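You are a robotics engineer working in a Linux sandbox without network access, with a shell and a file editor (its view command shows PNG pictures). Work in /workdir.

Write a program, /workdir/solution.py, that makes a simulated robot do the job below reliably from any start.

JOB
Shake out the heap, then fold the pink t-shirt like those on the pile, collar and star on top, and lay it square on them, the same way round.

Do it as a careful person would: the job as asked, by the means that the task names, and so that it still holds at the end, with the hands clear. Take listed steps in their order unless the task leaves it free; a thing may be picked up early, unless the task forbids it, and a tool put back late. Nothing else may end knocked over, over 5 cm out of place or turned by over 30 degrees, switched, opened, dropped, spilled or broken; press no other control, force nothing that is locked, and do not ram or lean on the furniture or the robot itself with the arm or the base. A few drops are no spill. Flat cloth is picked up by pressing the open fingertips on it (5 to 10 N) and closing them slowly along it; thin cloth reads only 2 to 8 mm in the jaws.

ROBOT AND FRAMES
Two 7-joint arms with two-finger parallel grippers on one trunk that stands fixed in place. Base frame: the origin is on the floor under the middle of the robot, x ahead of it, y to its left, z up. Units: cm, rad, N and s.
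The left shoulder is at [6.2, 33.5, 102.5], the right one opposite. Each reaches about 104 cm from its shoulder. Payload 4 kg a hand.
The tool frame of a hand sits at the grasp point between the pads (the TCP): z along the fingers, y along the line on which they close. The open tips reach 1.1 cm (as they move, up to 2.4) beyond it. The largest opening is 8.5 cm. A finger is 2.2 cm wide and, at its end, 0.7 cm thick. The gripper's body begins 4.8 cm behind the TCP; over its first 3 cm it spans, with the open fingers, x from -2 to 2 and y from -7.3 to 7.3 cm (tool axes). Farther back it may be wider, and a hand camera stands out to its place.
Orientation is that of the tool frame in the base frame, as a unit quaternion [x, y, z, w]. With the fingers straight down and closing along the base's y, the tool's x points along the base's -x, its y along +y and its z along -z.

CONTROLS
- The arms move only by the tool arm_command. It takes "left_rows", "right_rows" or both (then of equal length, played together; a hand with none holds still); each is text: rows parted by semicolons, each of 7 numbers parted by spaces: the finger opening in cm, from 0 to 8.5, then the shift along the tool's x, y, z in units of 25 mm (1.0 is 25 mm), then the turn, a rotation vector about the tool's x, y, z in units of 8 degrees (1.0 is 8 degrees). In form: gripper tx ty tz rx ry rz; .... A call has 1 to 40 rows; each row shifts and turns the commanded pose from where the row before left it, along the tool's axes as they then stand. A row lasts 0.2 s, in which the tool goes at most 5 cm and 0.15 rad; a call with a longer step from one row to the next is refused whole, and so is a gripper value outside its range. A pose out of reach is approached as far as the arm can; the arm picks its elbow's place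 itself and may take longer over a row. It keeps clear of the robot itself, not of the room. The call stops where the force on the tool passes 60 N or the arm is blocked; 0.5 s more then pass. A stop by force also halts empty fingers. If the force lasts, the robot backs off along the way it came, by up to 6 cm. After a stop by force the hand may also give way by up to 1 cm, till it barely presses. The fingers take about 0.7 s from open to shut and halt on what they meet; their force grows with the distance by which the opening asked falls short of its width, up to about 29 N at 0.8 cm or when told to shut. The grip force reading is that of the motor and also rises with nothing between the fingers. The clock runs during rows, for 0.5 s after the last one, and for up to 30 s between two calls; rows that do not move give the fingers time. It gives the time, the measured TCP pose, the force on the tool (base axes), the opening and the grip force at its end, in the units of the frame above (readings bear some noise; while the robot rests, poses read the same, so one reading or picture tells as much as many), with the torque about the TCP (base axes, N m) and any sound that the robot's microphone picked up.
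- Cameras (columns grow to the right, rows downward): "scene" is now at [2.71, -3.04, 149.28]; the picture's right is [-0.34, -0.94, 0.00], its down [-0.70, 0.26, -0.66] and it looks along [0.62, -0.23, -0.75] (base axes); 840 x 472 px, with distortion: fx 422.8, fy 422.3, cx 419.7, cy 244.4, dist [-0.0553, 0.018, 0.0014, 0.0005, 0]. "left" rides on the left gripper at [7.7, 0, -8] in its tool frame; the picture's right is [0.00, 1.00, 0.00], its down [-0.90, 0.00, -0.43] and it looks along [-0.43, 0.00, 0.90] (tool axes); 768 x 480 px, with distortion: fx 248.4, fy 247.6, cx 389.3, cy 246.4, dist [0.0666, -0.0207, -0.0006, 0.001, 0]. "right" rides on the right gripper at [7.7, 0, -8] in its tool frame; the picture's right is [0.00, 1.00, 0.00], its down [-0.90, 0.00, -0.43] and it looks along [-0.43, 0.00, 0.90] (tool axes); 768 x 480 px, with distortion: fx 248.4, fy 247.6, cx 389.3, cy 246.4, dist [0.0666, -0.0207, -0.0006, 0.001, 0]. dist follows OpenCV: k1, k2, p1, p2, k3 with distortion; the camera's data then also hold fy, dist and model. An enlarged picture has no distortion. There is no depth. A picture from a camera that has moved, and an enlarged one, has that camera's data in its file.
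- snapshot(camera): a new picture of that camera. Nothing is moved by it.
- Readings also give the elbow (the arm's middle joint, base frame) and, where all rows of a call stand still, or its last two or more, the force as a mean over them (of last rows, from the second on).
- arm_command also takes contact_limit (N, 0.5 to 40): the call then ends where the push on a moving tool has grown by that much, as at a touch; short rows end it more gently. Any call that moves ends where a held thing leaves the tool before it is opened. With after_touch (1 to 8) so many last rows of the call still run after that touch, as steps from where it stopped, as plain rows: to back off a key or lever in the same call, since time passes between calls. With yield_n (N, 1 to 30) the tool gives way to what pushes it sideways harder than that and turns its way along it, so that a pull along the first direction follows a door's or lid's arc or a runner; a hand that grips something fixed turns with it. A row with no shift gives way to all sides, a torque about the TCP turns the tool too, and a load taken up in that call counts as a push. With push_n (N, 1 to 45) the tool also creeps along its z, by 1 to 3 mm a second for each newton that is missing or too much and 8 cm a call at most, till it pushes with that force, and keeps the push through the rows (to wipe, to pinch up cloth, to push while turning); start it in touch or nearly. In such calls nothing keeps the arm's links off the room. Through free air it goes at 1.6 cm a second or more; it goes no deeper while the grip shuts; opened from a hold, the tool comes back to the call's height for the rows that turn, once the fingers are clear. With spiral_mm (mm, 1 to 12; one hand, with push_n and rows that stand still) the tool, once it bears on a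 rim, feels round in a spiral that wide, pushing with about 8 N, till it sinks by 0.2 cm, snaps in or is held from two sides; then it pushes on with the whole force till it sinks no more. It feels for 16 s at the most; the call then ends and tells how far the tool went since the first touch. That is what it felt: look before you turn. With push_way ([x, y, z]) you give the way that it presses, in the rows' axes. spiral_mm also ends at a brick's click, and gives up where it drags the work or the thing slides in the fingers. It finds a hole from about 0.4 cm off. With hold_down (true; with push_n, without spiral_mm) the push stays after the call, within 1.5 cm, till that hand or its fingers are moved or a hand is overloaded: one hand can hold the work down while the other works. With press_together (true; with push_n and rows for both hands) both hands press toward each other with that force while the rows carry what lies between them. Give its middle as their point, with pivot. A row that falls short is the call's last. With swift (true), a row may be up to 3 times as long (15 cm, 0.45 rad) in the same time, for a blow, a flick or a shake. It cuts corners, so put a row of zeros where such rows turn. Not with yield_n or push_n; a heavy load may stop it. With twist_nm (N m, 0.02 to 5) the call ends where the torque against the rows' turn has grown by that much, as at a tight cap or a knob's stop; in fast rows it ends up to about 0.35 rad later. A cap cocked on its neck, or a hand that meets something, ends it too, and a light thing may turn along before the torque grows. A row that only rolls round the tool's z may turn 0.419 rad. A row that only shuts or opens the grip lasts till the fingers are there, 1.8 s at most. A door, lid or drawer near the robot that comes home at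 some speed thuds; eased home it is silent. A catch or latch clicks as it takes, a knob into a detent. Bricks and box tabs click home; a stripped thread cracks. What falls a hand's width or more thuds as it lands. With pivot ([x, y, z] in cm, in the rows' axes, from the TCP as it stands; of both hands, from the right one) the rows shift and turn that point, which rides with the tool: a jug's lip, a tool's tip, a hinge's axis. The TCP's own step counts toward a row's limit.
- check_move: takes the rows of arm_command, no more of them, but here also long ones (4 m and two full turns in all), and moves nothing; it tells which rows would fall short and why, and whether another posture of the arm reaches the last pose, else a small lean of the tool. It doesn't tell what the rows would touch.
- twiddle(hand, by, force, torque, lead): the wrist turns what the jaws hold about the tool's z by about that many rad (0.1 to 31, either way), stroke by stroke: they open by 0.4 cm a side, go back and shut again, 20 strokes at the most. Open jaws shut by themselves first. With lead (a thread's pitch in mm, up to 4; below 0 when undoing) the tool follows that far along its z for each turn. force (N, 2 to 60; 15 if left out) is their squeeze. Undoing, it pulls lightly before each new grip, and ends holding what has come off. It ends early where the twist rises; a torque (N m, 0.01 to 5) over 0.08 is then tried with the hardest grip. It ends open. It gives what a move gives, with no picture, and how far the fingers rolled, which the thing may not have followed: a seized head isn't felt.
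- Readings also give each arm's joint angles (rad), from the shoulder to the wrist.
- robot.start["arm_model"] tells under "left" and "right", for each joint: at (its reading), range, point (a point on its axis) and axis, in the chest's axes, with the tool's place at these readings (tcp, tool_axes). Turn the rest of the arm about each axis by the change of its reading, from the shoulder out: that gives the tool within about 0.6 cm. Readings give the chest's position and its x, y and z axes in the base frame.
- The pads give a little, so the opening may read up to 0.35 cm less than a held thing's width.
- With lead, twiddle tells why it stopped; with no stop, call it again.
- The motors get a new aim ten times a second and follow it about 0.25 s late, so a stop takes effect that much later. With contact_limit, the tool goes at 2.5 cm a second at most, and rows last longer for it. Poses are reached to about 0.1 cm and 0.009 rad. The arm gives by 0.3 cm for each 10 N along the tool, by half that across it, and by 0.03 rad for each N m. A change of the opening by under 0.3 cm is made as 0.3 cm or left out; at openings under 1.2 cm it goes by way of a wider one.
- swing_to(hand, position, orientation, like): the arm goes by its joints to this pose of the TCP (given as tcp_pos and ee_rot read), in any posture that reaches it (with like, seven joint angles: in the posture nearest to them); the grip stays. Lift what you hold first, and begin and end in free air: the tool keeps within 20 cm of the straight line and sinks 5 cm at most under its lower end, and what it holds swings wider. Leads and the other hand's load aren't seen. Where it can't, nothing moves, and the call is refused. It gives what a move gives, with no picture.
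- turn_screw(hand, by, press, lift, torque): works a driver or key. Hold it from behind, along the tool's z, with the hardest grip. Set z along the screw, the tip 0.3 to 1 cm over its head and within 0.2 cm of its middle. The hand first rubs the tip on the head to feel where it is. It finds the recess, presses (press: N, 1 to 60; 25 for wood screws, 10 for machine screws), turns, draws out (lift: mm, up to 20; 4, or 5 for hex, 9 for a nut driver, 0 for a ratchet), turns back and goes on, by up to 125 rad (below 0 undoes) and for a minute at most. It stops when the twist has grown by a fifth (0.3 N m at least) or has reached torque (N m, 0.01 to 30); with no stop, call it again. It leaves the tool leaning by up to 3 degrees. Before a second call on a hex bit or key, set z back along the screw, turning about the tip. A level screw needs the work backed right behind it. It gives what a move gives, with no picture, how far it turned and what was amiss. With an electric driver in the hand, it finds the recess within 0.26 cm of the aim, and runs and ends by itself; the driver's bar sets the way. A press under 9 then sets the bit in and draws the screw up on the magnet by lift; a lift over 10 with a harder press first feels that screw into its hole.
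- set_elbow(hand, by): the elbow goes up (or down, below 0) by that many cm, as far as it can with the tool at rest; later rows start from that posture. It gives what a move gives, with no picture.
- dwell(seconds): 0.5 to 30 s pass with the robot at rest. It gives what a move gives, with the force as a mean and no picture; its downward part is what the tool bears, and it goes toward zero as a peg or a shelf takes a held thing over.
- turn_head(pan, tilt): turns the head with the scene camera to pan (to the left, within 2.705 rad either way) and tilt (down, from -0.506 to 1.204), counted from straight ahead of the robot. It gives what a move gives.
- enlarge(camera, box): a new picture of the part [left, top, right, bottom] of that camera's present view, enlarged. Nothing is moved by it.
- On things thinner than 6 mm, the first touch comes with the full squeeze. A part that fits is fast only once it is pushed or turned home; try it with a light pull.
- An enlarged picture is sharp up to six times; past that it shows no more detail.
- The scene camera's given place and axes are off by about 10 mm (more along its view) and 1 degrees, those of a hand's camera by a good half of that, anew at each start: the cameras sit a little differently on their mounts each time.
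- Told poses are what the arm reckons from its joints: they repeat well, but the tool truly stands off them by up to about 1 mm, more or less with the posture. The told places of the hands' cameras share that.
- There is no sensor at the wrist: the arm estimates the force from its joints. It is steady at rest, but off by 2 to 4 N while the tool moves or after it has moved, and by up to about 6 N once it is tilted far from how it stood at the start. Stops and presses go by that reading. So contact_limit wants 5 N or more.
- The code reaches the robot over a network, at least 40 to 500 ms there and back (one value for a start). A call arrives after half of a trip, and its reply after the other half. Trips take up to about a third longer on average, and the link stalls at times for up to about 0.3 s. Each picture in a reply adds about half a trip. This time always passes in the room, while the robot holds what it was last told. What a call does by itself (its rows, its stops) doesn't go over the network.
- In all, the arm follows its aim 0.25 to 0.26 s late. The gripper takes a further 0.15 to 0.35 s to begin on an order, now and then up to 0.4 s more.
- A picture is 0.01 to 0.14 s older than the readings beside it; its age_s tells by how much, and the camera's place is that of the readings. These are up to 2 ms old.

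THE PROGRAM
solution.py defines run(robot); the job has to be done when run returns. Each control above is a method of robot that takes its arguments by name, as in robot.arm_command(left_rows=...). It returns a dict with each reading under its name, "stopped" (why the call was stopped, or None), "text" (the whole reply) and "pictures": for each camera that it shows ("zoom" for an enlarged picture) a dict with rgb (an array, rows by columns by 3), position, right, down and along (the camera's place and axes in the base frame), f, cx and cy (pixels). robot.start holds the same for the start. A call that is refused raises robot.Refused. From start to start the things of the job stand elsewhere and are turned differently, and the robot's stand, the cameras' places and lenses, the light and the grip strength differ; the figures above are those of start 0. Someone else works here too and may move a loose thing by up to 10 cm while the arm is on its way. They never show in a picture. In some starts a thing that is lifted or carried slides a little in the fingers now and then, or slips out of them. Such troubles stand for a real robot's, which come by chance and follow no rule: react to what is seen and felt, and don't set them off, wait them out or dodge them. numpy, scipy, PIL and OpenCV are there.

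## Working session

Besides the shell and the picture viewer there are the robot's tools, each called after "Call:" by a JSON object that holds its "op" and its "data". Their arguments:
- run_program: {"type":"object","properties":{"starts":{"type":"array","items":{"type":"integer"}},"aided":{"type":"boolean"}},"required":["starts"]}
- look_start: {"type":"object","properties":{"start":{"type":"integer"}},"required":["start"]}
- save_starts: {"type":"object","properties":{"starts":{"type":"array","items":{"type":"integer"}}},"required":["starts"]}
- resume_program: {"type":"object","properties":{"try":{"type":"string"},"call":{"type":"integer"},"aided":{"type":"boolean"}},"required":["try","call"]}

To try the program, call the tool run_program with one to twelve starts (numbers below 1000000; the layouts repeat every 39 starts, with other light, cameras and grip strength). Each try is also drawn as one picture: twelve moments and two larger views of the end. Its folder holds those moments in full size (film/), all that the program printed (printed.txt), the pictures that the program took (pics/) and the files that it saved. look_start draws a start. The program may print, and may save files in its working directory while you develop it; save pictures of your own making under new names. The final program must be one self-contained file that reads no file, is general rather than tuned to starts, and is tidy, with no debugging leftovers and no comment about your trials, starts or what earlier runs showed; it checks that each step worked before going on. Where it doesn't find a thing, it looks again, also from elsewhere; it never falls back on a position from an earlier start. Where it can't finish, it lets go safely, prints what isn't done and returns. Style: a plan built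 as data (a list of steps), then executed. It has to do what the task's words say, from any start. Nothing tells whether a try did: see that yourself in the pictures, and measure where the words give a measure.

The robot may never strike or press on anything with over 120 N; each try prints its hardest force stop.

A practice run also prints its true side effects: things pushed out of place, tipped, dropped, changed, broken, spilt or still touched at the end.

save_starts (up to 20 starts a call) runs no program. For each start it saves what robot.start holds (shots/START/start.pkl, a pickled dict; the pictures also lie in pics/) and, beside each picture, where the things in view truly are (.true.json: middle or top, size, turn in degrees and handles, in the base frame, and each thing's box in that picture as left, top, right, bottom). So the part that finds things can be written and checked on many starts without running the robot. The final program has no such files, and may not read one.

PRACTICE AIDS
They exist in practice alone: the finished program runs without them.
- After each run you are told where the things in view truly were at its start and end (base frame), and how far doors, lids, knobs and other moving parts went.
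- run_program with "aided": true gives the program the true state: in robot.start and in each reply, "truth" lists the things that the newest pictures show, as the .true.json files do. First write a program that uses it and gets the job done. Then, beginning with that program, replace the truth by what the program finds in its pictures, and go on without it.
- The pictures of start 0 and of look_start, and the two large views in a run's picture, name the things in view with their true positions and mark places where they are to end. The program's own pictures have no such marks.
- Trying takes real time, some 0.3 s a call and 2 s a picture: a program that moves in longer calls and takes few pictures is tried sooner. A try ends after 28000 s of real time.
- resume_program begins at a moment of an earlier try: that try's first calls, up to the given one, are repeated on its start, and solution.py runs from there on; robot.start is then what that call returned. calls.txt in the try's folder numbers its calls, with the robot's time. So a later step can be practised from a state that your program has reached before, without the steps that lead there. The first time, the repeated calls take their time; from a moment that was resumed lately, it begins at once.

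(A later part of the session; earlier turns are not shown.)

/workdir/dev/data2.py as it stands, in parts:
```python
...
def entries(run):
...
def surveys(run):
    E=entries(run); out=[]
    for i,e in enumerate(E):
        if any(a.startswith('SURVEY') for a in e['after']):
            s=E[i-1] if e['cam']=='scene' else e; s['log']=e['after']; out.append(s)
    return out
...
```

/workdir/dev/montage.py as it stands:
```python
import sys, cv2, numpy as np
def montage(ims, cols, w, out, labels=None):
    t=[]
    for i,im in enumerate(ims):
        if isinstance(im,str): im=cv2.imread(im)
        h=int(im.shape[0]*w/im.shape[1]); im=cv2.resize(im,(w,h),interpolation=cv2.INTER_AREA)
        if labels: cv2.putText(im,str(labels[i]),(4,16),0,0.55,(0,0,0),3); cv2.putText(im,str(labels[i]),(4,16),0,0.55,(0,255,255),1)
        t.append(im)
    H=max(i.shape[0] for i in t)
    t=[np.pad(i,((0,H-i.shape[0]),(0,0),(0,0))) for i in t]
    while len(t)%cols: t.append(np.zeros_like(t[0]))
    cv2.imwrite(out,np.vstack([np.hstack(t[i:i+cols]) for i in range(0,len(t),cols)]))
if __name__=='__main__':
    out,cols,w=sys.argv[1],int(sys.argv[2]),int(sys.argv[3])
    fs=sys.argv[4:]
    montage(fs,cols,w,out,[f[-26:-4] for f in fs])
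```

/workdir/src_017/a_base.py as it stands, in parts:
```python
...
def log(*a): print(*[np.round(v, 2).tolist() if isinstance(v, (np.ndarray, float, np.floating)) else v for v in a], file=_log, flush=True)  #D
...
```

View /workdir/view/st1.png

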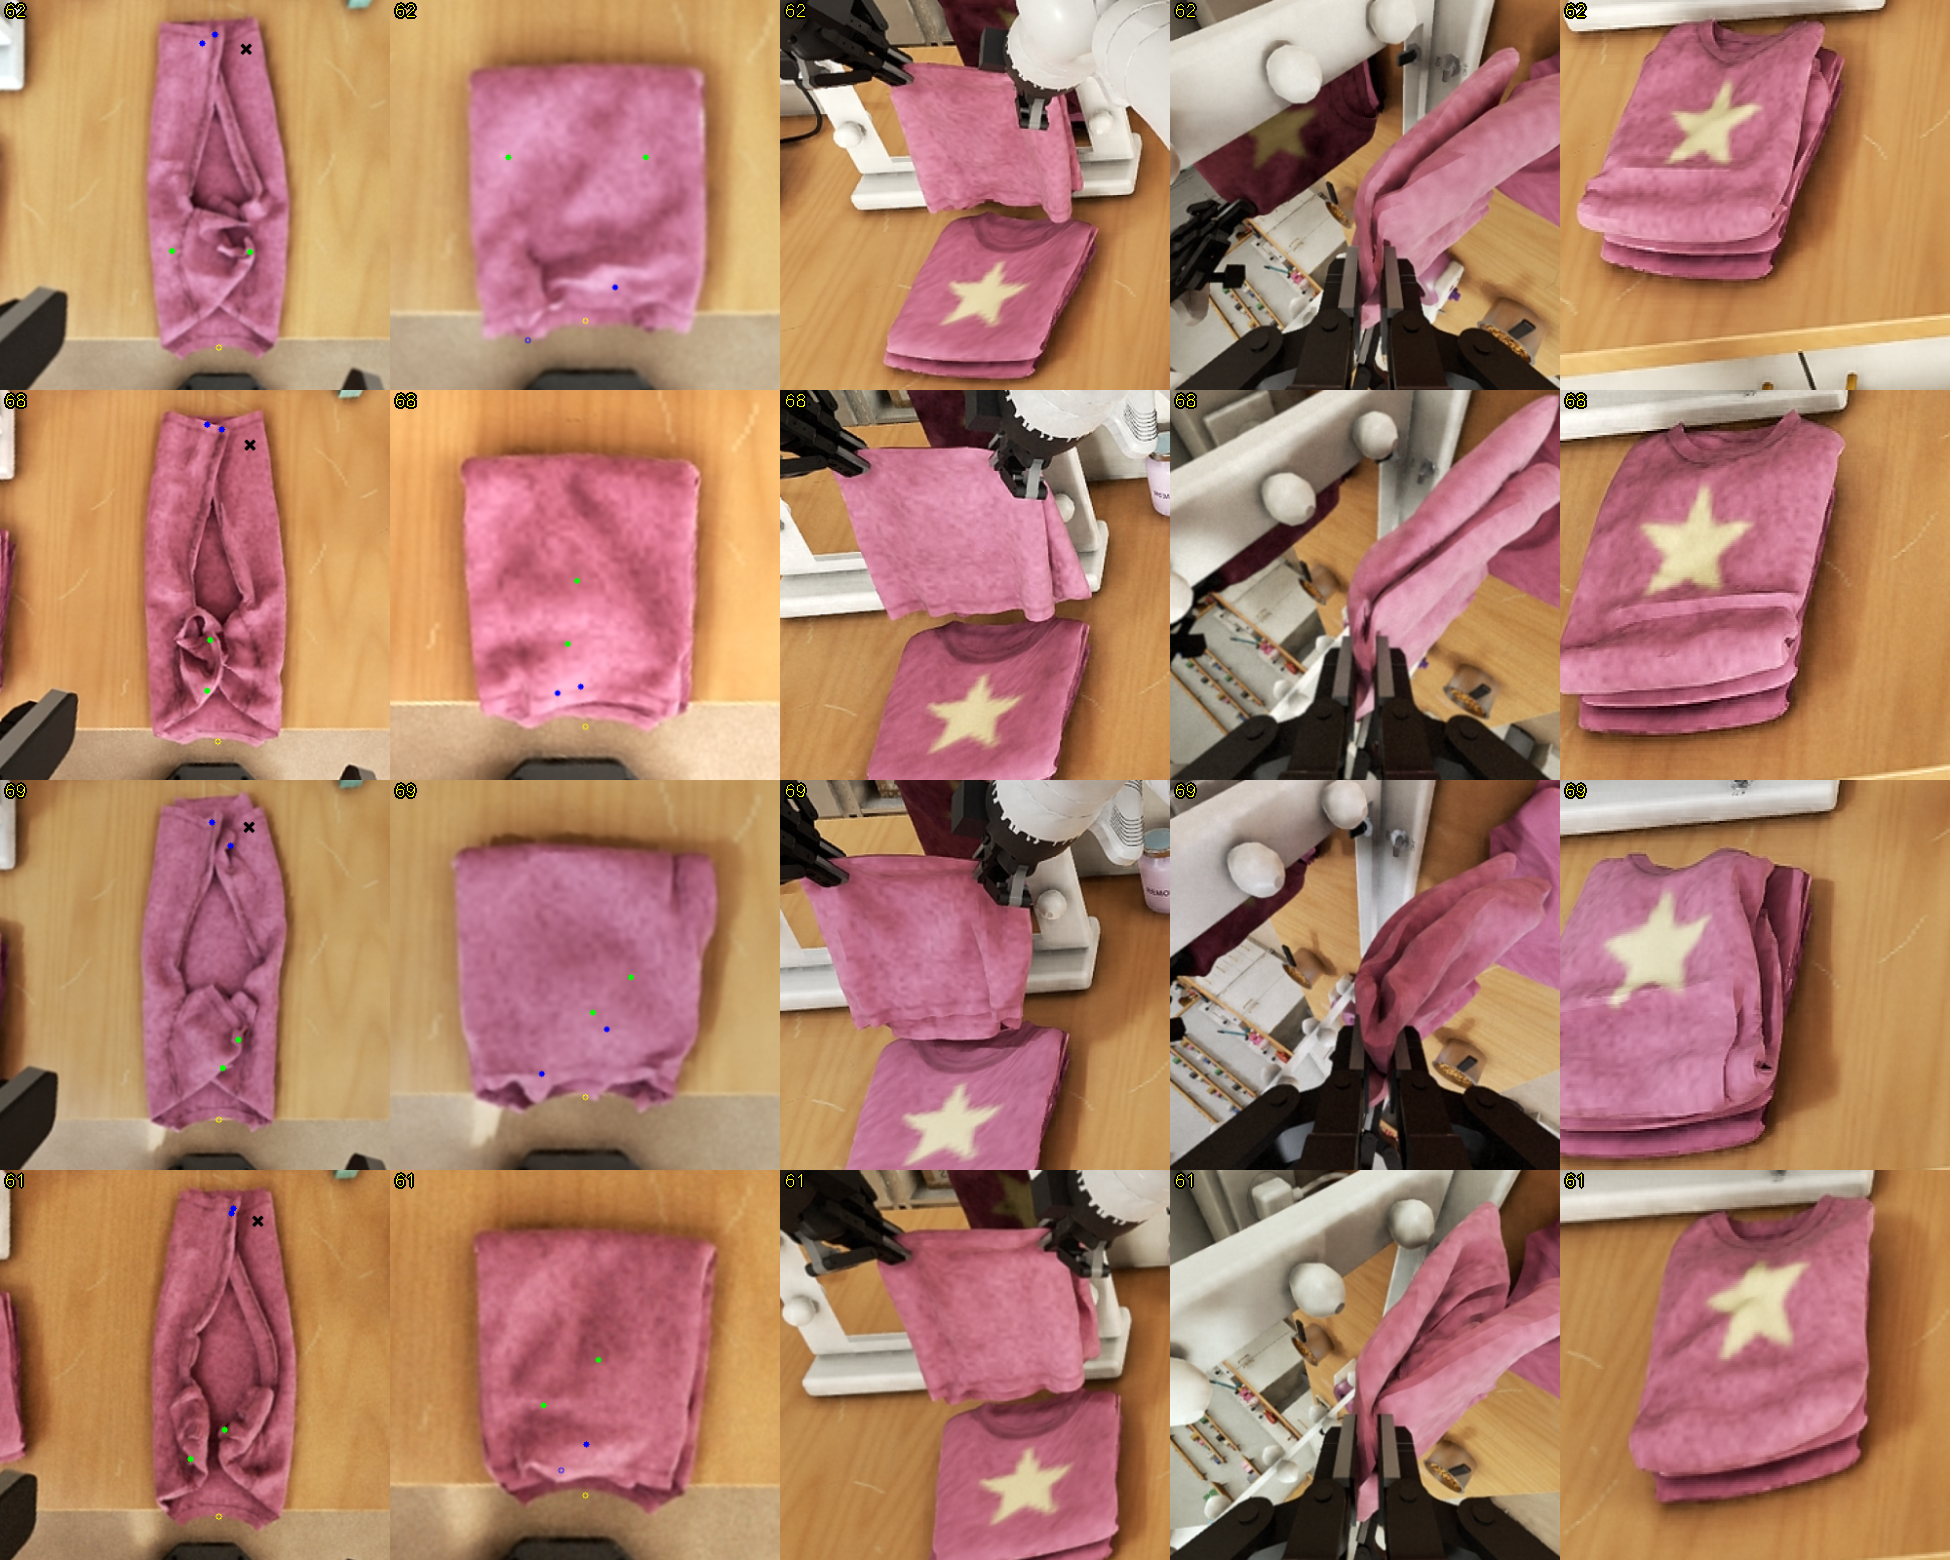

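```bash
cd /workdir; ls runs/017_start68 runs/017_start68/film; python - <<'E'
import cv2,glob,numpy as np
rows=[]
for s in (62,68,69,59):
    f=sorted(glob.glob(f'runs/017_start{s}/pics/*_left.png'))[-2:]
    ims=[cv2.resize(cv2.imread(x)[60:420,200:620],None,fx=1.3,fy=1.3,interpolation=cv2.INTER_CUBIC) for x in f]
    z=cv2.imread(sorted(glob.glob(f'runs/017_start{s}/pics/*_zoom.png'))[-1])
    h=ims[0].shape[0]; z=z[:z.shape[0]*2//3,:z.shape[1]//2]; z=cv2.resize(z,(z.shape[1]*h//z.shape[0],h))
    rows.append(np.hstack(ims+[z]))
cv2.imwrite('view/pl.png',np.vstack(rows))
E
```

```text
runs/017_start68:
calls.txt
film
film.png
log.txt
pics
printed.txt
solution.py

runs/017_start68/film:
00_0s.png
01_34s.png
02_51s.png
03_70s.png
04_84s.png
05_114s.png
06_126s.png
07_150s.png
08_173s.png
09_195s.png
10_227s.png
11_278s.png
```

View /workdir/view/pl.png

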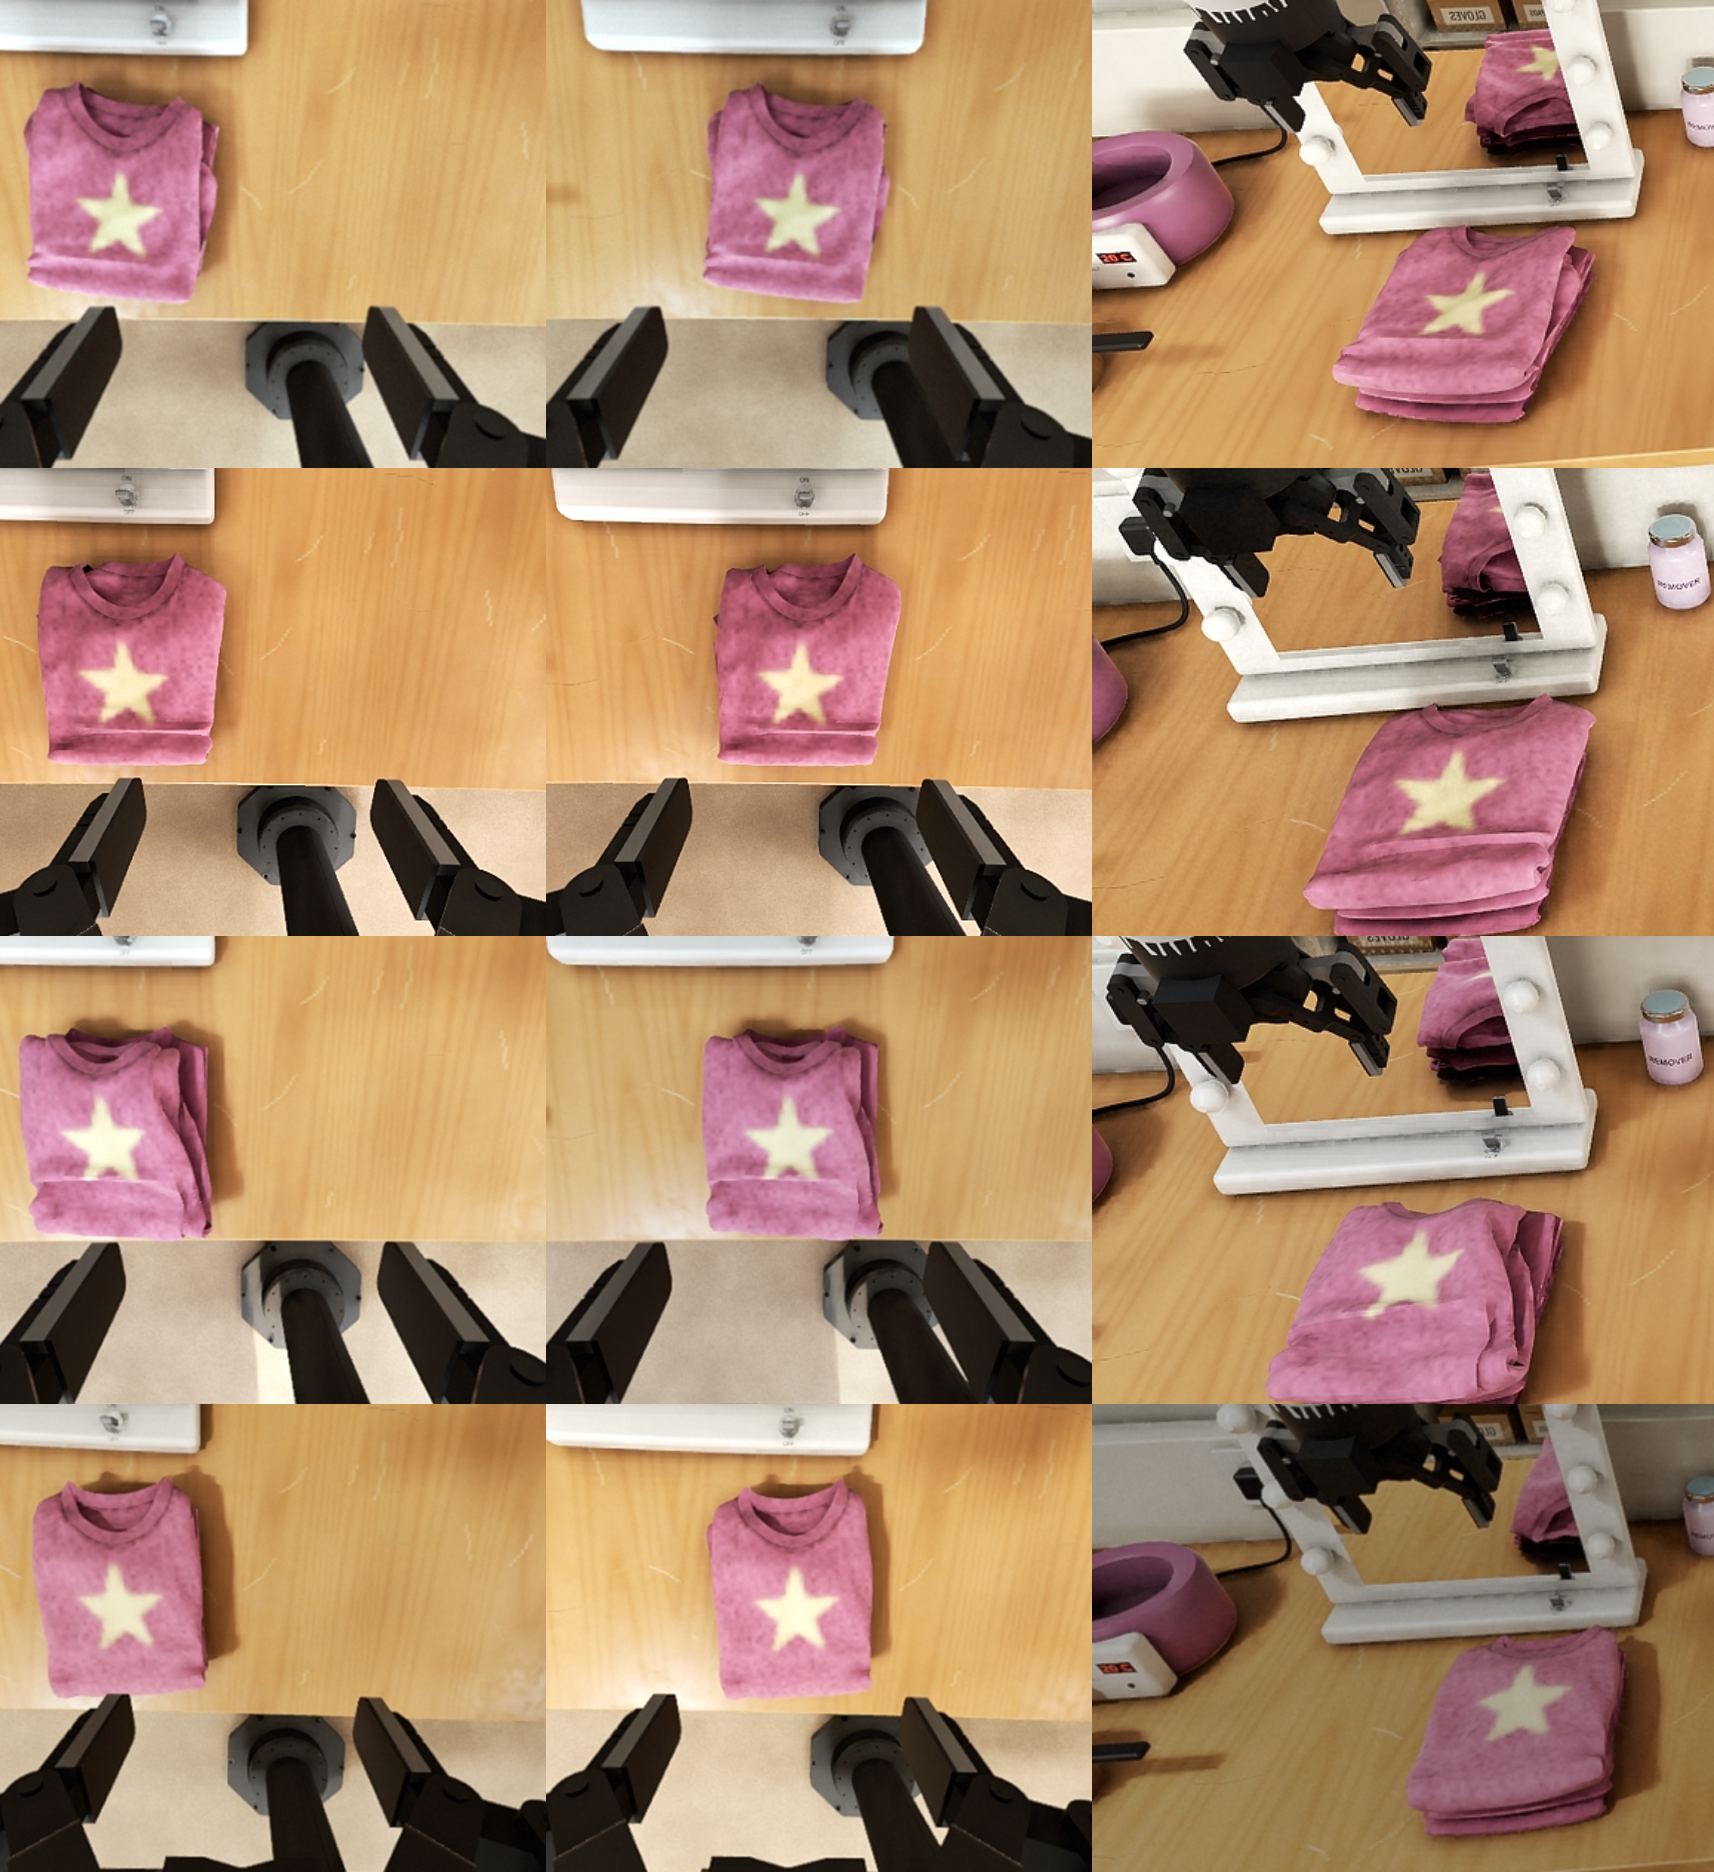

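```bash
cd /workdir; sed -n 256,283p runs/017_start68/log.txt | cut -c1-420; cat dev/data2.py | head -60
```

```text
BUNDLE [12.16, -0.03] 0.42 -1.5 -0.8 0.97 22.4
STEP lay it on the pile 250.1
#105 t=252.5 n=3 real=2  l:[62.71, 17.85, 108.81] g8.52 F[1.5, -1.3, 1.6] q[1.3, -0.162] r:[49.61, -45.14, 111.54] g8.52 F[1.4, -0.9, -2.3] q[1.192, 0.756]
  T 106 left [[51.7, -1.8, 77.6], [52.2, -3.6, 77.7], [55.5, -2.6, 77.8], [60.3, -3.3, 80.7]] [49.1, -3.9, 76.4] 0.26 81.4 {'corners': [[49.7, -11.7, 77.6], [68.8, -12.9, 78.0], [69.6, 5.2, 80.1], [49.8, 4.3, 78.0]]}
  P 106 snapshot left
#107 t=254.3 n=3 real=2  l:[62.66, 31.91, 108.89] g8.52 F[1.4, -2.0, 0.0] q[1.264, 0.138] r:[49.62, -45.1, 111.54] g8.52 F[-1.3, -0.7, -1.7] q[1.192, 0.754]
  T 108 left [[51.7, -1.8, 77.6], [52.2, -3.6, 77.7], [55.5, -2.6, 77.8], [60.3, -3.3, 80.7]] [49.1, -3.9, 76.4] 0.26 81.4 {'corners': [[49.7, -11.7, 77.6], [68.8, -12.9, 78.0], [69.6, 5.2, 80.1], [49.8, 4.3, 78.0]]}
  P 108 snapshot left
pile [66.12, 31.79] -0.45 21.6 18.3 80.43 star [-2.68, 0.07] 39.81
PINCH {'left': ([66.0, 2.4], [-0.0, -0.37, -0.93], 89), 'right': ([65.9, -9.6], [0.0, 0.54, -0.84], -91)}
#109 t=260.3 n=18 real=52  l:[66.31, 3.37, 80.42] g0.75 F[2.9, -3.3, 7.2] q[1.131, -1.388] r:[66.06, -10.93, 80.28] g0.75 F[2.3, -0.7, 5.0] q[1.103, -1.087]
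#110 t=264.4 n=17 real=78  l:[75.36, 38.9, 103.72] g0.72 F[1.4, -1.7, -1.0] q[1.414, -0.935] r:[74.24, 24.42, 103.35] g0.72 F[-0.8, -1.5, -3.6] q[0.745, -1.738]
  T 111 scene [[76.0, 35.9, 84.8], [74.2, 30.0, 84.4], [77.5, 30.3, 86.1], [73.8, 32.5, 93.1]] [77.6, 31.3, 81.4] 0.09 103.7 {'corners': [[77.1, 22.5, 92.0], [78.5, 40.1, 96.0], [72.9, 40.4, 87.5], [71.4, 25.2, 86.0]]}
  P 111 enlarge scene
  T 112 right [[76.4, 35.9, 84.8], [75.0, 30.1, 84.4], [78.0, 30.3, 86.1], [74.0, 32.5, 93.1]] [77.7, 31.3, 81.4] 0.09 103.7 {'corners': [[77.2, 22.5, 92.0], [78.7, 40.0, 91.1], [73.2, 40.4, 87.5], [75.3, 21.3, 83.9]]}
  P 112 snapshot right
#113 t=273.6 n=29 real=99  l:[62.79, 17.91, 108.83] g8.52 F[0.6, -0.7, -0.5] q[1.302, -0.154] r:[49.54, -45.23, 111.48] g8.52 F[-0.4, -0.1, -1.1] q[1.185, 0.658]
  T 114 left [[72.5, 35.6, 81.9], [73.6, 29.2, 81.6], [73.1, 31.2, 83.2], [66.1, 32.4, 81.6]] [77.5, 31.4, 81.3] 0.29 84.7 {'corners': [[55.5, 23.5, 82.5], [75.7, 21.6, 81.7], [76.9, 39.6, 82.0], [55.6, 40.7, 82.8]]}
  P 114 snapshot left
#115 t=275.5 n=3 real=2  l:[62.7, 31.94, 108.88] g8.52 F[1.1, 0.8, -0.9] q[1.26, 0.126] r:[49.58, -45.2, 111.5] g8.52 F[-1.9, -1.6, -1.9] q[1.185, 0.654]
  T 116 left [[72.5, 35.6, 81.9], [73.6, 29.2, 81.6], [73.1, 31.2, 83.2], [66.1, 32.4, 81.6]] [77.5, 31.4, 81.3] 0.29 84.7 {'corners': [[55.5, 23.5, 82.5], [75.7, 21.6, 81.7], [76.9, 39.6, 82.0], [55.6, 40.7, 82.8]]}
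  P 116 snapshot left
pile [66.22, 31.44] -2.06 21.9 18.8 84.0 star [-1.95, 0.22] 37.56
  T 117 scene [[72.5, 35.6, 81.9], [73.6, 29.2, 81.6], [73.1, 31.2, 83.2], [66.1, 32.4, 81.6]] [77.5, 31.4, 81.3] 0.29 84.7 {'corners': [[55.5, 23.5, 82.5], [75.7, 21.6, 81.7], [76.9, 39.6, 82.0], [55.6, 40.7, 82.8]]}
  P 117 enlarge scene
NEAT? rise 3.57 edges 0.91 size 0.3 0.5 sticks 0.35 star [0.83, -0.15] centre [0.1, -0.36] turn -1.61
STACKED True
STEP take the hands away 275.5
import re,glob,os,json,sys,numpy as np,cv2
sys.path.insert(0,'/workdir/dev'); sys.path.insert(0,'/workdir')
from geo import load,topview,project
from montage import montage
from cal import fixed
def entries(run):
    pics=sorted(f for f in glob.glob(run+'/pics/*.png') if not os.path.basename(f).startswith('000'))
    out=[];i=0;T=None;before=[];err=np.zeros(6);step=''
    for ln in open(run+'/log.txt'):
        ln=ln.rstrip()
        if not ln: continue
        m=re.match(r'  T (\d+) (\w+) (\[\[.*?\]\]) (\[.*?\]) (\S+) (\S+)',ln)
        if m: T=dict(C=np.array(json.loads(m[3])),N=np.array(json.loads(m[4])),open=float(m[5]),top=float(m[6])); continue
        m=re.match(r'  P (\d+) (\w+) (\w+)',ln)
        if m:
            out.append(dict(call=int(m[1]),kind=m[2],cam=m[3],file=pics[i],after=[],before=before,err=err,step=step,**(T or {}))); i+=1; T=None; before=out[-1]['after']
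        else:
            if ln.startswith('mount') and not err.any(): err=np.array(json.loads(ln[6:ln.index(']')+1]))
            if ln.startswith('STEP'): step=ln[5:]
            if out: out[-1]['after'].append(ln)
    return out
def surveys(run):
    E=entries(run); out=[]
    for i,e in enumerate(E):
        if any(a.startswith('SURVEY') for a in e['after']):
            s=E[i-1] if e['cam']=='scene' else e; s['log']=e['after']; out.append(s)
    return out
def pic(e): 
    p=load(e['file']); return fixed(p,e['err']) if e['cam']=='left' and e['kind']=='snapshot' else p
def marked(e,z=77.5,s=5,box=(42,98,-42,22)):
    im=topview(pic(e),z,*box,s=s,grid=False); c=lambda q:(int((box[3]-q[1])*s),int((box[1]-q[0])*s))
    if 'C' in e:
        for k,q in enumerate(list(e['C'])+[e['N']]): cv2.circle(im,c(q),3,[(255,0,0),(255,0,0),(0,255,0),(0,255,0),(0,255,255)][k],-1 if q[2]>77.45 else 1)
    for a in e.get('log',[]):
        if a.startswith('PINCH'):
            for v in eval(a[6:]).values(): cv2.drawMarker(im,c(v[0]),(0,0,0),1,9,2)
    return im
def label(e): return f"{e['call']} "+' '.join(a.split()[0] for a in e.get('log',[]) if a.split()[0] in('HEM','TOP','PAIR','SINGLE','TROUBLE'))
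def story(runs,out,cols=8,w=230,pick=lambda e:True):
    ims=[];lab=[]
    for run in runs:
        S=[e for e in surveys(run) if pick(e)]
        for e in S: ims.append(marked(e)); lab.append(run.split('start')[-1]+':'+label(e))
        while len(ims)%cols: ims.append(np.zeros_like(ims[0])); lab.append('')
    montage(ims,cols,w,out,lab)
```

```bash
cd /workdir; cat > dev/lay.py <<'E'
import sys,re,glob,json,numpy as np
sys.path.insert(0,'/workdir/dev'); import data2
for run in sorted(sum((glob.glob('/workdir/runs/'+a+'*') for a in sys.argv[1:]),[])):
    L=open(run+'/log.txt').read().splitlines()
    idx=[i for i,l in enumerate(L) if l.startswith('STEP lay it')]
    if not idx: continue
    S=L[idx[0]:]
    B=[l for l in L[:idx[0]] if l.startswith('BUNDLE')][-1]
    piles=[[float(x) for x in re.findall(r'-?[\d.]+',l)] for l in S if l.startswith('pile')]
    p=piles[0]; al=np.array([np.cos(np.radians(p[2])),np.sin(np.radians(p[2]))]); o=np.array(p[:2])
    E=[e for e in data2.entries(run) if e['step'].startswith('lay it') and 'C' in e]
    hang=[e for e in E if e['cam']=='right' and e['top']>95]; fin=E[-1]
    if not hang: continue
    hang=hang[0]
    end=float(B.split()[-1]); drop=end-3.8; last=(3.8-drop)/2; first=min(last+drop-.5,78-p[0])
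    T=[l for l in S if l.startswith('  T')][-1]; C=np.array(eval(T[T.index('{'):])['corners']); d=(C[:,:2]-o)@al
    g=[l for l in S if l.startswith('#') and ' r:' in l]
    gaps=[re.findall(r' g([\d.]+)',l) for l in g]; gaps=[x for x in gaps if len(x)==2 and float(x[0])<2]
    tipz=p[5]+drop+2
    print(run[-10:], f"drop {drop:.1f} first {first:.1f} last {last:.1f} top {p[5]:.1f} gaps {gaps[-1]} hang: Ls {tipz-hang['N'][2]:.1f} neckz {hang['N'][2]:.1f} neck along {(hang['N'][:2]-o)@al:.1f} hemL {np.round(tipz-hang['C'][:2,2],1)} | final neck {(fin['N'][:2]-o)@al:.1f} hem {np.round((fin['C'][:2,:2]-o)@al,1)} near {np.sort(d)[:2].round(1)} top {fin['top']}", [l[5:60] for l in S if l.startswith('NEAT')][:1])
E
python dev/lay.py 017
```

```text
17_start59 drop 18.2 first 10.5 last -7.2 top 80.8 gaps ['0.71', '0.71'] hang: Ls 19.0 neckz 81.9 neck along 11.9 hemL [16.  15.8] | final neck 11.1 hem [6.5 6.4] near [-10.8 -10.6] top 85.1 [' rise 3.89 edges 0.77 size 0.7 -1.0 sticks 0.24 star [1']
17_start60 drop 19.1 first 10.9 last -7.6 top 80.5 gaps ['0.66', '0.66'] hang: Ls 19.8 neckz 81.8 neck along 12.4 hemL [15.5 16.2] | final neck 10.6 hem [4.7 3.6] near [-11.6 -10.6] top 85.0 [' rise 3.08 edges 2.11 size 1.7 1.4 sticks 0.27 star [0.']
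17_start61 drop 18.8 first 10.8 last -7.5 top 80.6 gaps ['0.81', '0.75'] hang: Ls 19.1 neckz 82.3 neck along 13.0 hemL [15.7 15.8] | final neck 10.0 hem [5.5 4.4] near [-11.3 -11. ] top 85.8 [' rise 4.37 edges 1.32 size 0.1 -0.2 sticks 0.23 star [1']
17_start62 drop 18.9 first 10.8 last -7.5 top 80.5 gaps ['0.8', '0.77'] hang: Ls 18.2 neckz 83.2 neck along 13.4 hemL [18.4 17.3] | final neck 10.1 hem [8.5 6.6] near [-10.4  -9.8] top 84.6 [' rise 2.98 edges 0.74 size -0.3 0.2 sticks 0.65 star [0']
17_start63 drop 19.4 first 11.1 last -7.8 top 80.4 gaps ['0.62', '0.66'] hang: Ls 20.9 neckz 80.9 neck along 12.6 hemL [15.9 16.9] | final neck 11.7 hem [5.4 5.9] near [-10.8  -9.8] top 84.6 [' rise 3.37 edges 0.74 size 1.1 0.9 sticks 0.59 star [2.']
17_start64 drop 18.6 first 10.7 last -7.4 top 80.7 gaps ['0.72', '0.68'] hang: Ls 19.1 neckz 82.2 neck along 12.3 hemL [15.4 15.6] | final neck 10.9 hem [6.5 5.8] near [-10.1  -9.8] top 84.7 [' rise 3.5 edges 0.94 size 0.4 -0.6 sticks 0.4 star [1.7']
17_start66 drop 19.2 first 11.0 last -7.7 top 80.6 gaps ['0.81', '0.71'] hang: Ls 20.1 neckz 81.7 neck along 12.5 hemL [16.5 17.2] | final neck 12.2 hem [6.7 7.2] near [-10.2  -9.3] top 84.9 [' rise 3.5 edges 1.27 size 0.6 -0.6 sticks 0.67 star [2.']
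17_start67 drop 18.7 first 10.8 last -7.4 top 80.8 gaps ['0.76', '0.68'] hang: Ls 20.0 neckz 81.4 neck along 12.6 hemL [16.2 16.2] | final neck 12.1 hem [7.3 6.8] near [-10.2  -9.7] top 84.9 [' rise 3.2 edges 1.32 size 1.5 0.5 sticks 0.37 star [1.3']
17_start68 drop 18.6 first 10.7 last -7.4 top 80.4 gaps ['0.72', '0.72'] hang: Ls 19.6 neckz 81.4 neck along 11.6 hemL [16.2 16.6] | final neck 11.4 hem [6.3 7.5] near [-10.6 -10.6] top 84.7 [' rise 3.57 edges 0.91 size 0.3 0.5 sticks 0.35 star [0.']
17_start69 drop 18.2 first 10.5 last -7.2 top 80.5 gaps ['0.73', '0.81'] hang: Ls 18.0 neckz 82.7 neck along 11.5 hemL [15.4 12.9] | final neck 9.1 hem [6.6 3.9] near [-11.3 -10.7] top 86.0 [' rise 4.03 edges 1.32 size -0.7 -0.3 sticks 1.17 star [']
17_start70 drop 18.6 first 10.7 last -7.4 top 80.5 gaps ['0.79', '0.76'] hang: Ls 19.1 neckz 82.0 neck along 12.6 hemL [16.4 15.5] | final neck 10.4 hem [7.3 6. ] near [-11.2 -10.6] top 84.9 [' rise 3.85 edges 0.51 size 0.0 0.2 sticks 0.22 star [1.']
```

```bash
cd /workdir; cat > dev/tops.py <<'E'
import sys,re,glob,json,numpy as np
sys.path.insert(0,'/workdir/dev'); import data2
for run in sorted(sum((glob.glob('/workdir/runs/'+a+'*') for a in sys.argv[1:]),[])):
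    E=[e for e in data2.entries(run) if 'C' in e]
    S=[e for e in data2.surveys(run) if 'C' in e]
    last={}
    for e in S: last[e['step'].rsplit(' ',1)[0]]=e
    o=[f"{last[k]['top']-77:.1f}" if k in last else ' - ' for k in ('spread it face down','turn the right corner in','turn the left corner in','fold the right side in','fold the left side in','fold the hem to the collar')]
    L=open(run+'/log.txt').read().splitlines()
    F=[l for l in L if l.startswith('FLAT?')]
    sl=F[-1][F[-1].index('sleeves'):] if F else ''
    print(run[-10:],*o,'final',f"{E[-1]['top']-81.2:.1f}",'open',E[-1]['open'], 'flat open',last.get('spread it face down',{}).get('open'),sl)
E
python dev/tops.py 011 012 017
```

```text
11_start22  -   -   -   -   -  5.3 final 1.1 open 0.26 flat open None sleeves -23.1 18.1 narrowest 30.6
12_start47 2.7 3.3 3.5 3.6  -   -  final -0.6 open 0.54 flat open 0.88 sleeves -21.44 18.55 narrowest 29.8
12_start48 2.5  -   -   -   -   -  final -1.7 open 0.84 flat open 0.84 sleeves -15.84 17.08 narrowest 30.8
12_start49 3.1 3.1 3.6 3.7 4.2 4.7 final 3.4 open 0.3 flat open 0.92 sleeves -23.62 19.13 narrowest 30.3
12_start50 33.8  -   -   -   -   -  final 29.6 open 0.09 flat open 0.09 sleeves -24.23 15.61 narrowest 0.0
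12_start51 2.5 3.1 3.5 3.6 4.5 4.2 final 3.8 open 0.27 flat open 0.92 sleeves -20.58 21.68 narrowest 30.9
12_start52 3.4 3.4 3.4 3.7 3.9 5.4 final 3.8 open 0.27 flat open 0.92 sleeves -21.36 22.13 narrowest 31.2
12_start53 2.4 2.6 3.4 3.4 4.0 4.8 final 3.5 open 0.3 flat open 0.92 sleeves -20.78 18.88 narrowest 31.1
12_start54 3.0 3.0 3.2 3.2 4.2 5.7 final 4.2 open 0.26 flat open 0.91 sleeves -23.22 21.21 narrowest 31.5
12_start55 2.9 3.9 3.9 3.5 3.6 4.5 final 3.4 open 0.31 flat open 0.91 sleeves -17.68 21.08 narrowest 31.9
12_start56 2.1 3.4 3.8 4.0 4.0 5.2 final 4.3 open 0.26 flat open 0.92 sleeves -19.13 23.42 narrowest 31.4
12_start57 4.0  -   -   -   -   -  final -0.2 open 0.81 flat open 0.81 sleeves -21.36 21.4 narrowest 0.0
12_start58 2.7 2.8 3.7 3.7 3.9 6.5 final 2.3 open 0.23 flat open 0.89 sleeves -18.54 18.73 narrowest 31.8
17_start59 2.2 3.0 3.5 3.3 3.9 4.2 final 3.9 open 0.27 flat open 0.92 sleeves -18.68 19.56 narrowest 31.6
17_start60 2.2 3.0 3.7 3.7 4.0 4.2 final 3.8 open 0.3 flat open 0.93 sleeves -21.35 21.71 narrowest 31.1
17_start61 2.5 3.2 4.6 4.6 4.7 4.5 final 4.6 open 0.28 flat open 0.91 sleeves -19.55 20.5 narrowest 31.1
17_start62 2.6 2.9 3.1 3.3 3.3 4.0 final 3.4 open 0.28 flat open 0.94 sleeves -23.2 21.83 narrowest 31.3
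17_start63 2.6 2.8 3.2 3.6 4.0 4.4 final 3.4 open 0.3 flat open 0.88 sleeves -19.29 19.28 narrowest 31.1
17_start64 2.6 2.7 3.2 3.3 3.5 4.2 final 3.5 open 0.27 flat open 0.96 sleeves -22.86 23.42 narrowest 31.1
17_start65 4.1 2.8 2.9 2.9 3.9 6.0 final -0.1 open 0.47 flat open 0.47 sleeves -19.72 19.58 narrowest 31.2
17_start66 2.5 2.8 3.4 3.4 3.8 5.5 final 3.7 open 0.28 flat open 0.92 sleeves -21.2 19.61 narrowest 31.6
17_start67 3.2 3.1 3.9 4.1 4.0 4.4 final 3.7 open 0.3 flat open 0.9 sleeves -22.5 18.51 narrowest 31.3
17_start68 2.9 2.9 3.4 3.4 4.9 4.4 final 3.5 open 0.29 flat open 0.9 sleeves -18.5 19.53 narrowest 31.6
17_start69 2.7 3.2 3.6 3.7 3.8 5.0 final 4.8 open 0.26 flat open 0.89 sleeves -20.82 22.48 narrowest 29.4
17_start70 3.0 3.0 3.3 3.8 3.9 4.9 final 3.7 open 0.29 flat open 0.94 sleeves -20.98 21.75 narrowest 31.4
```

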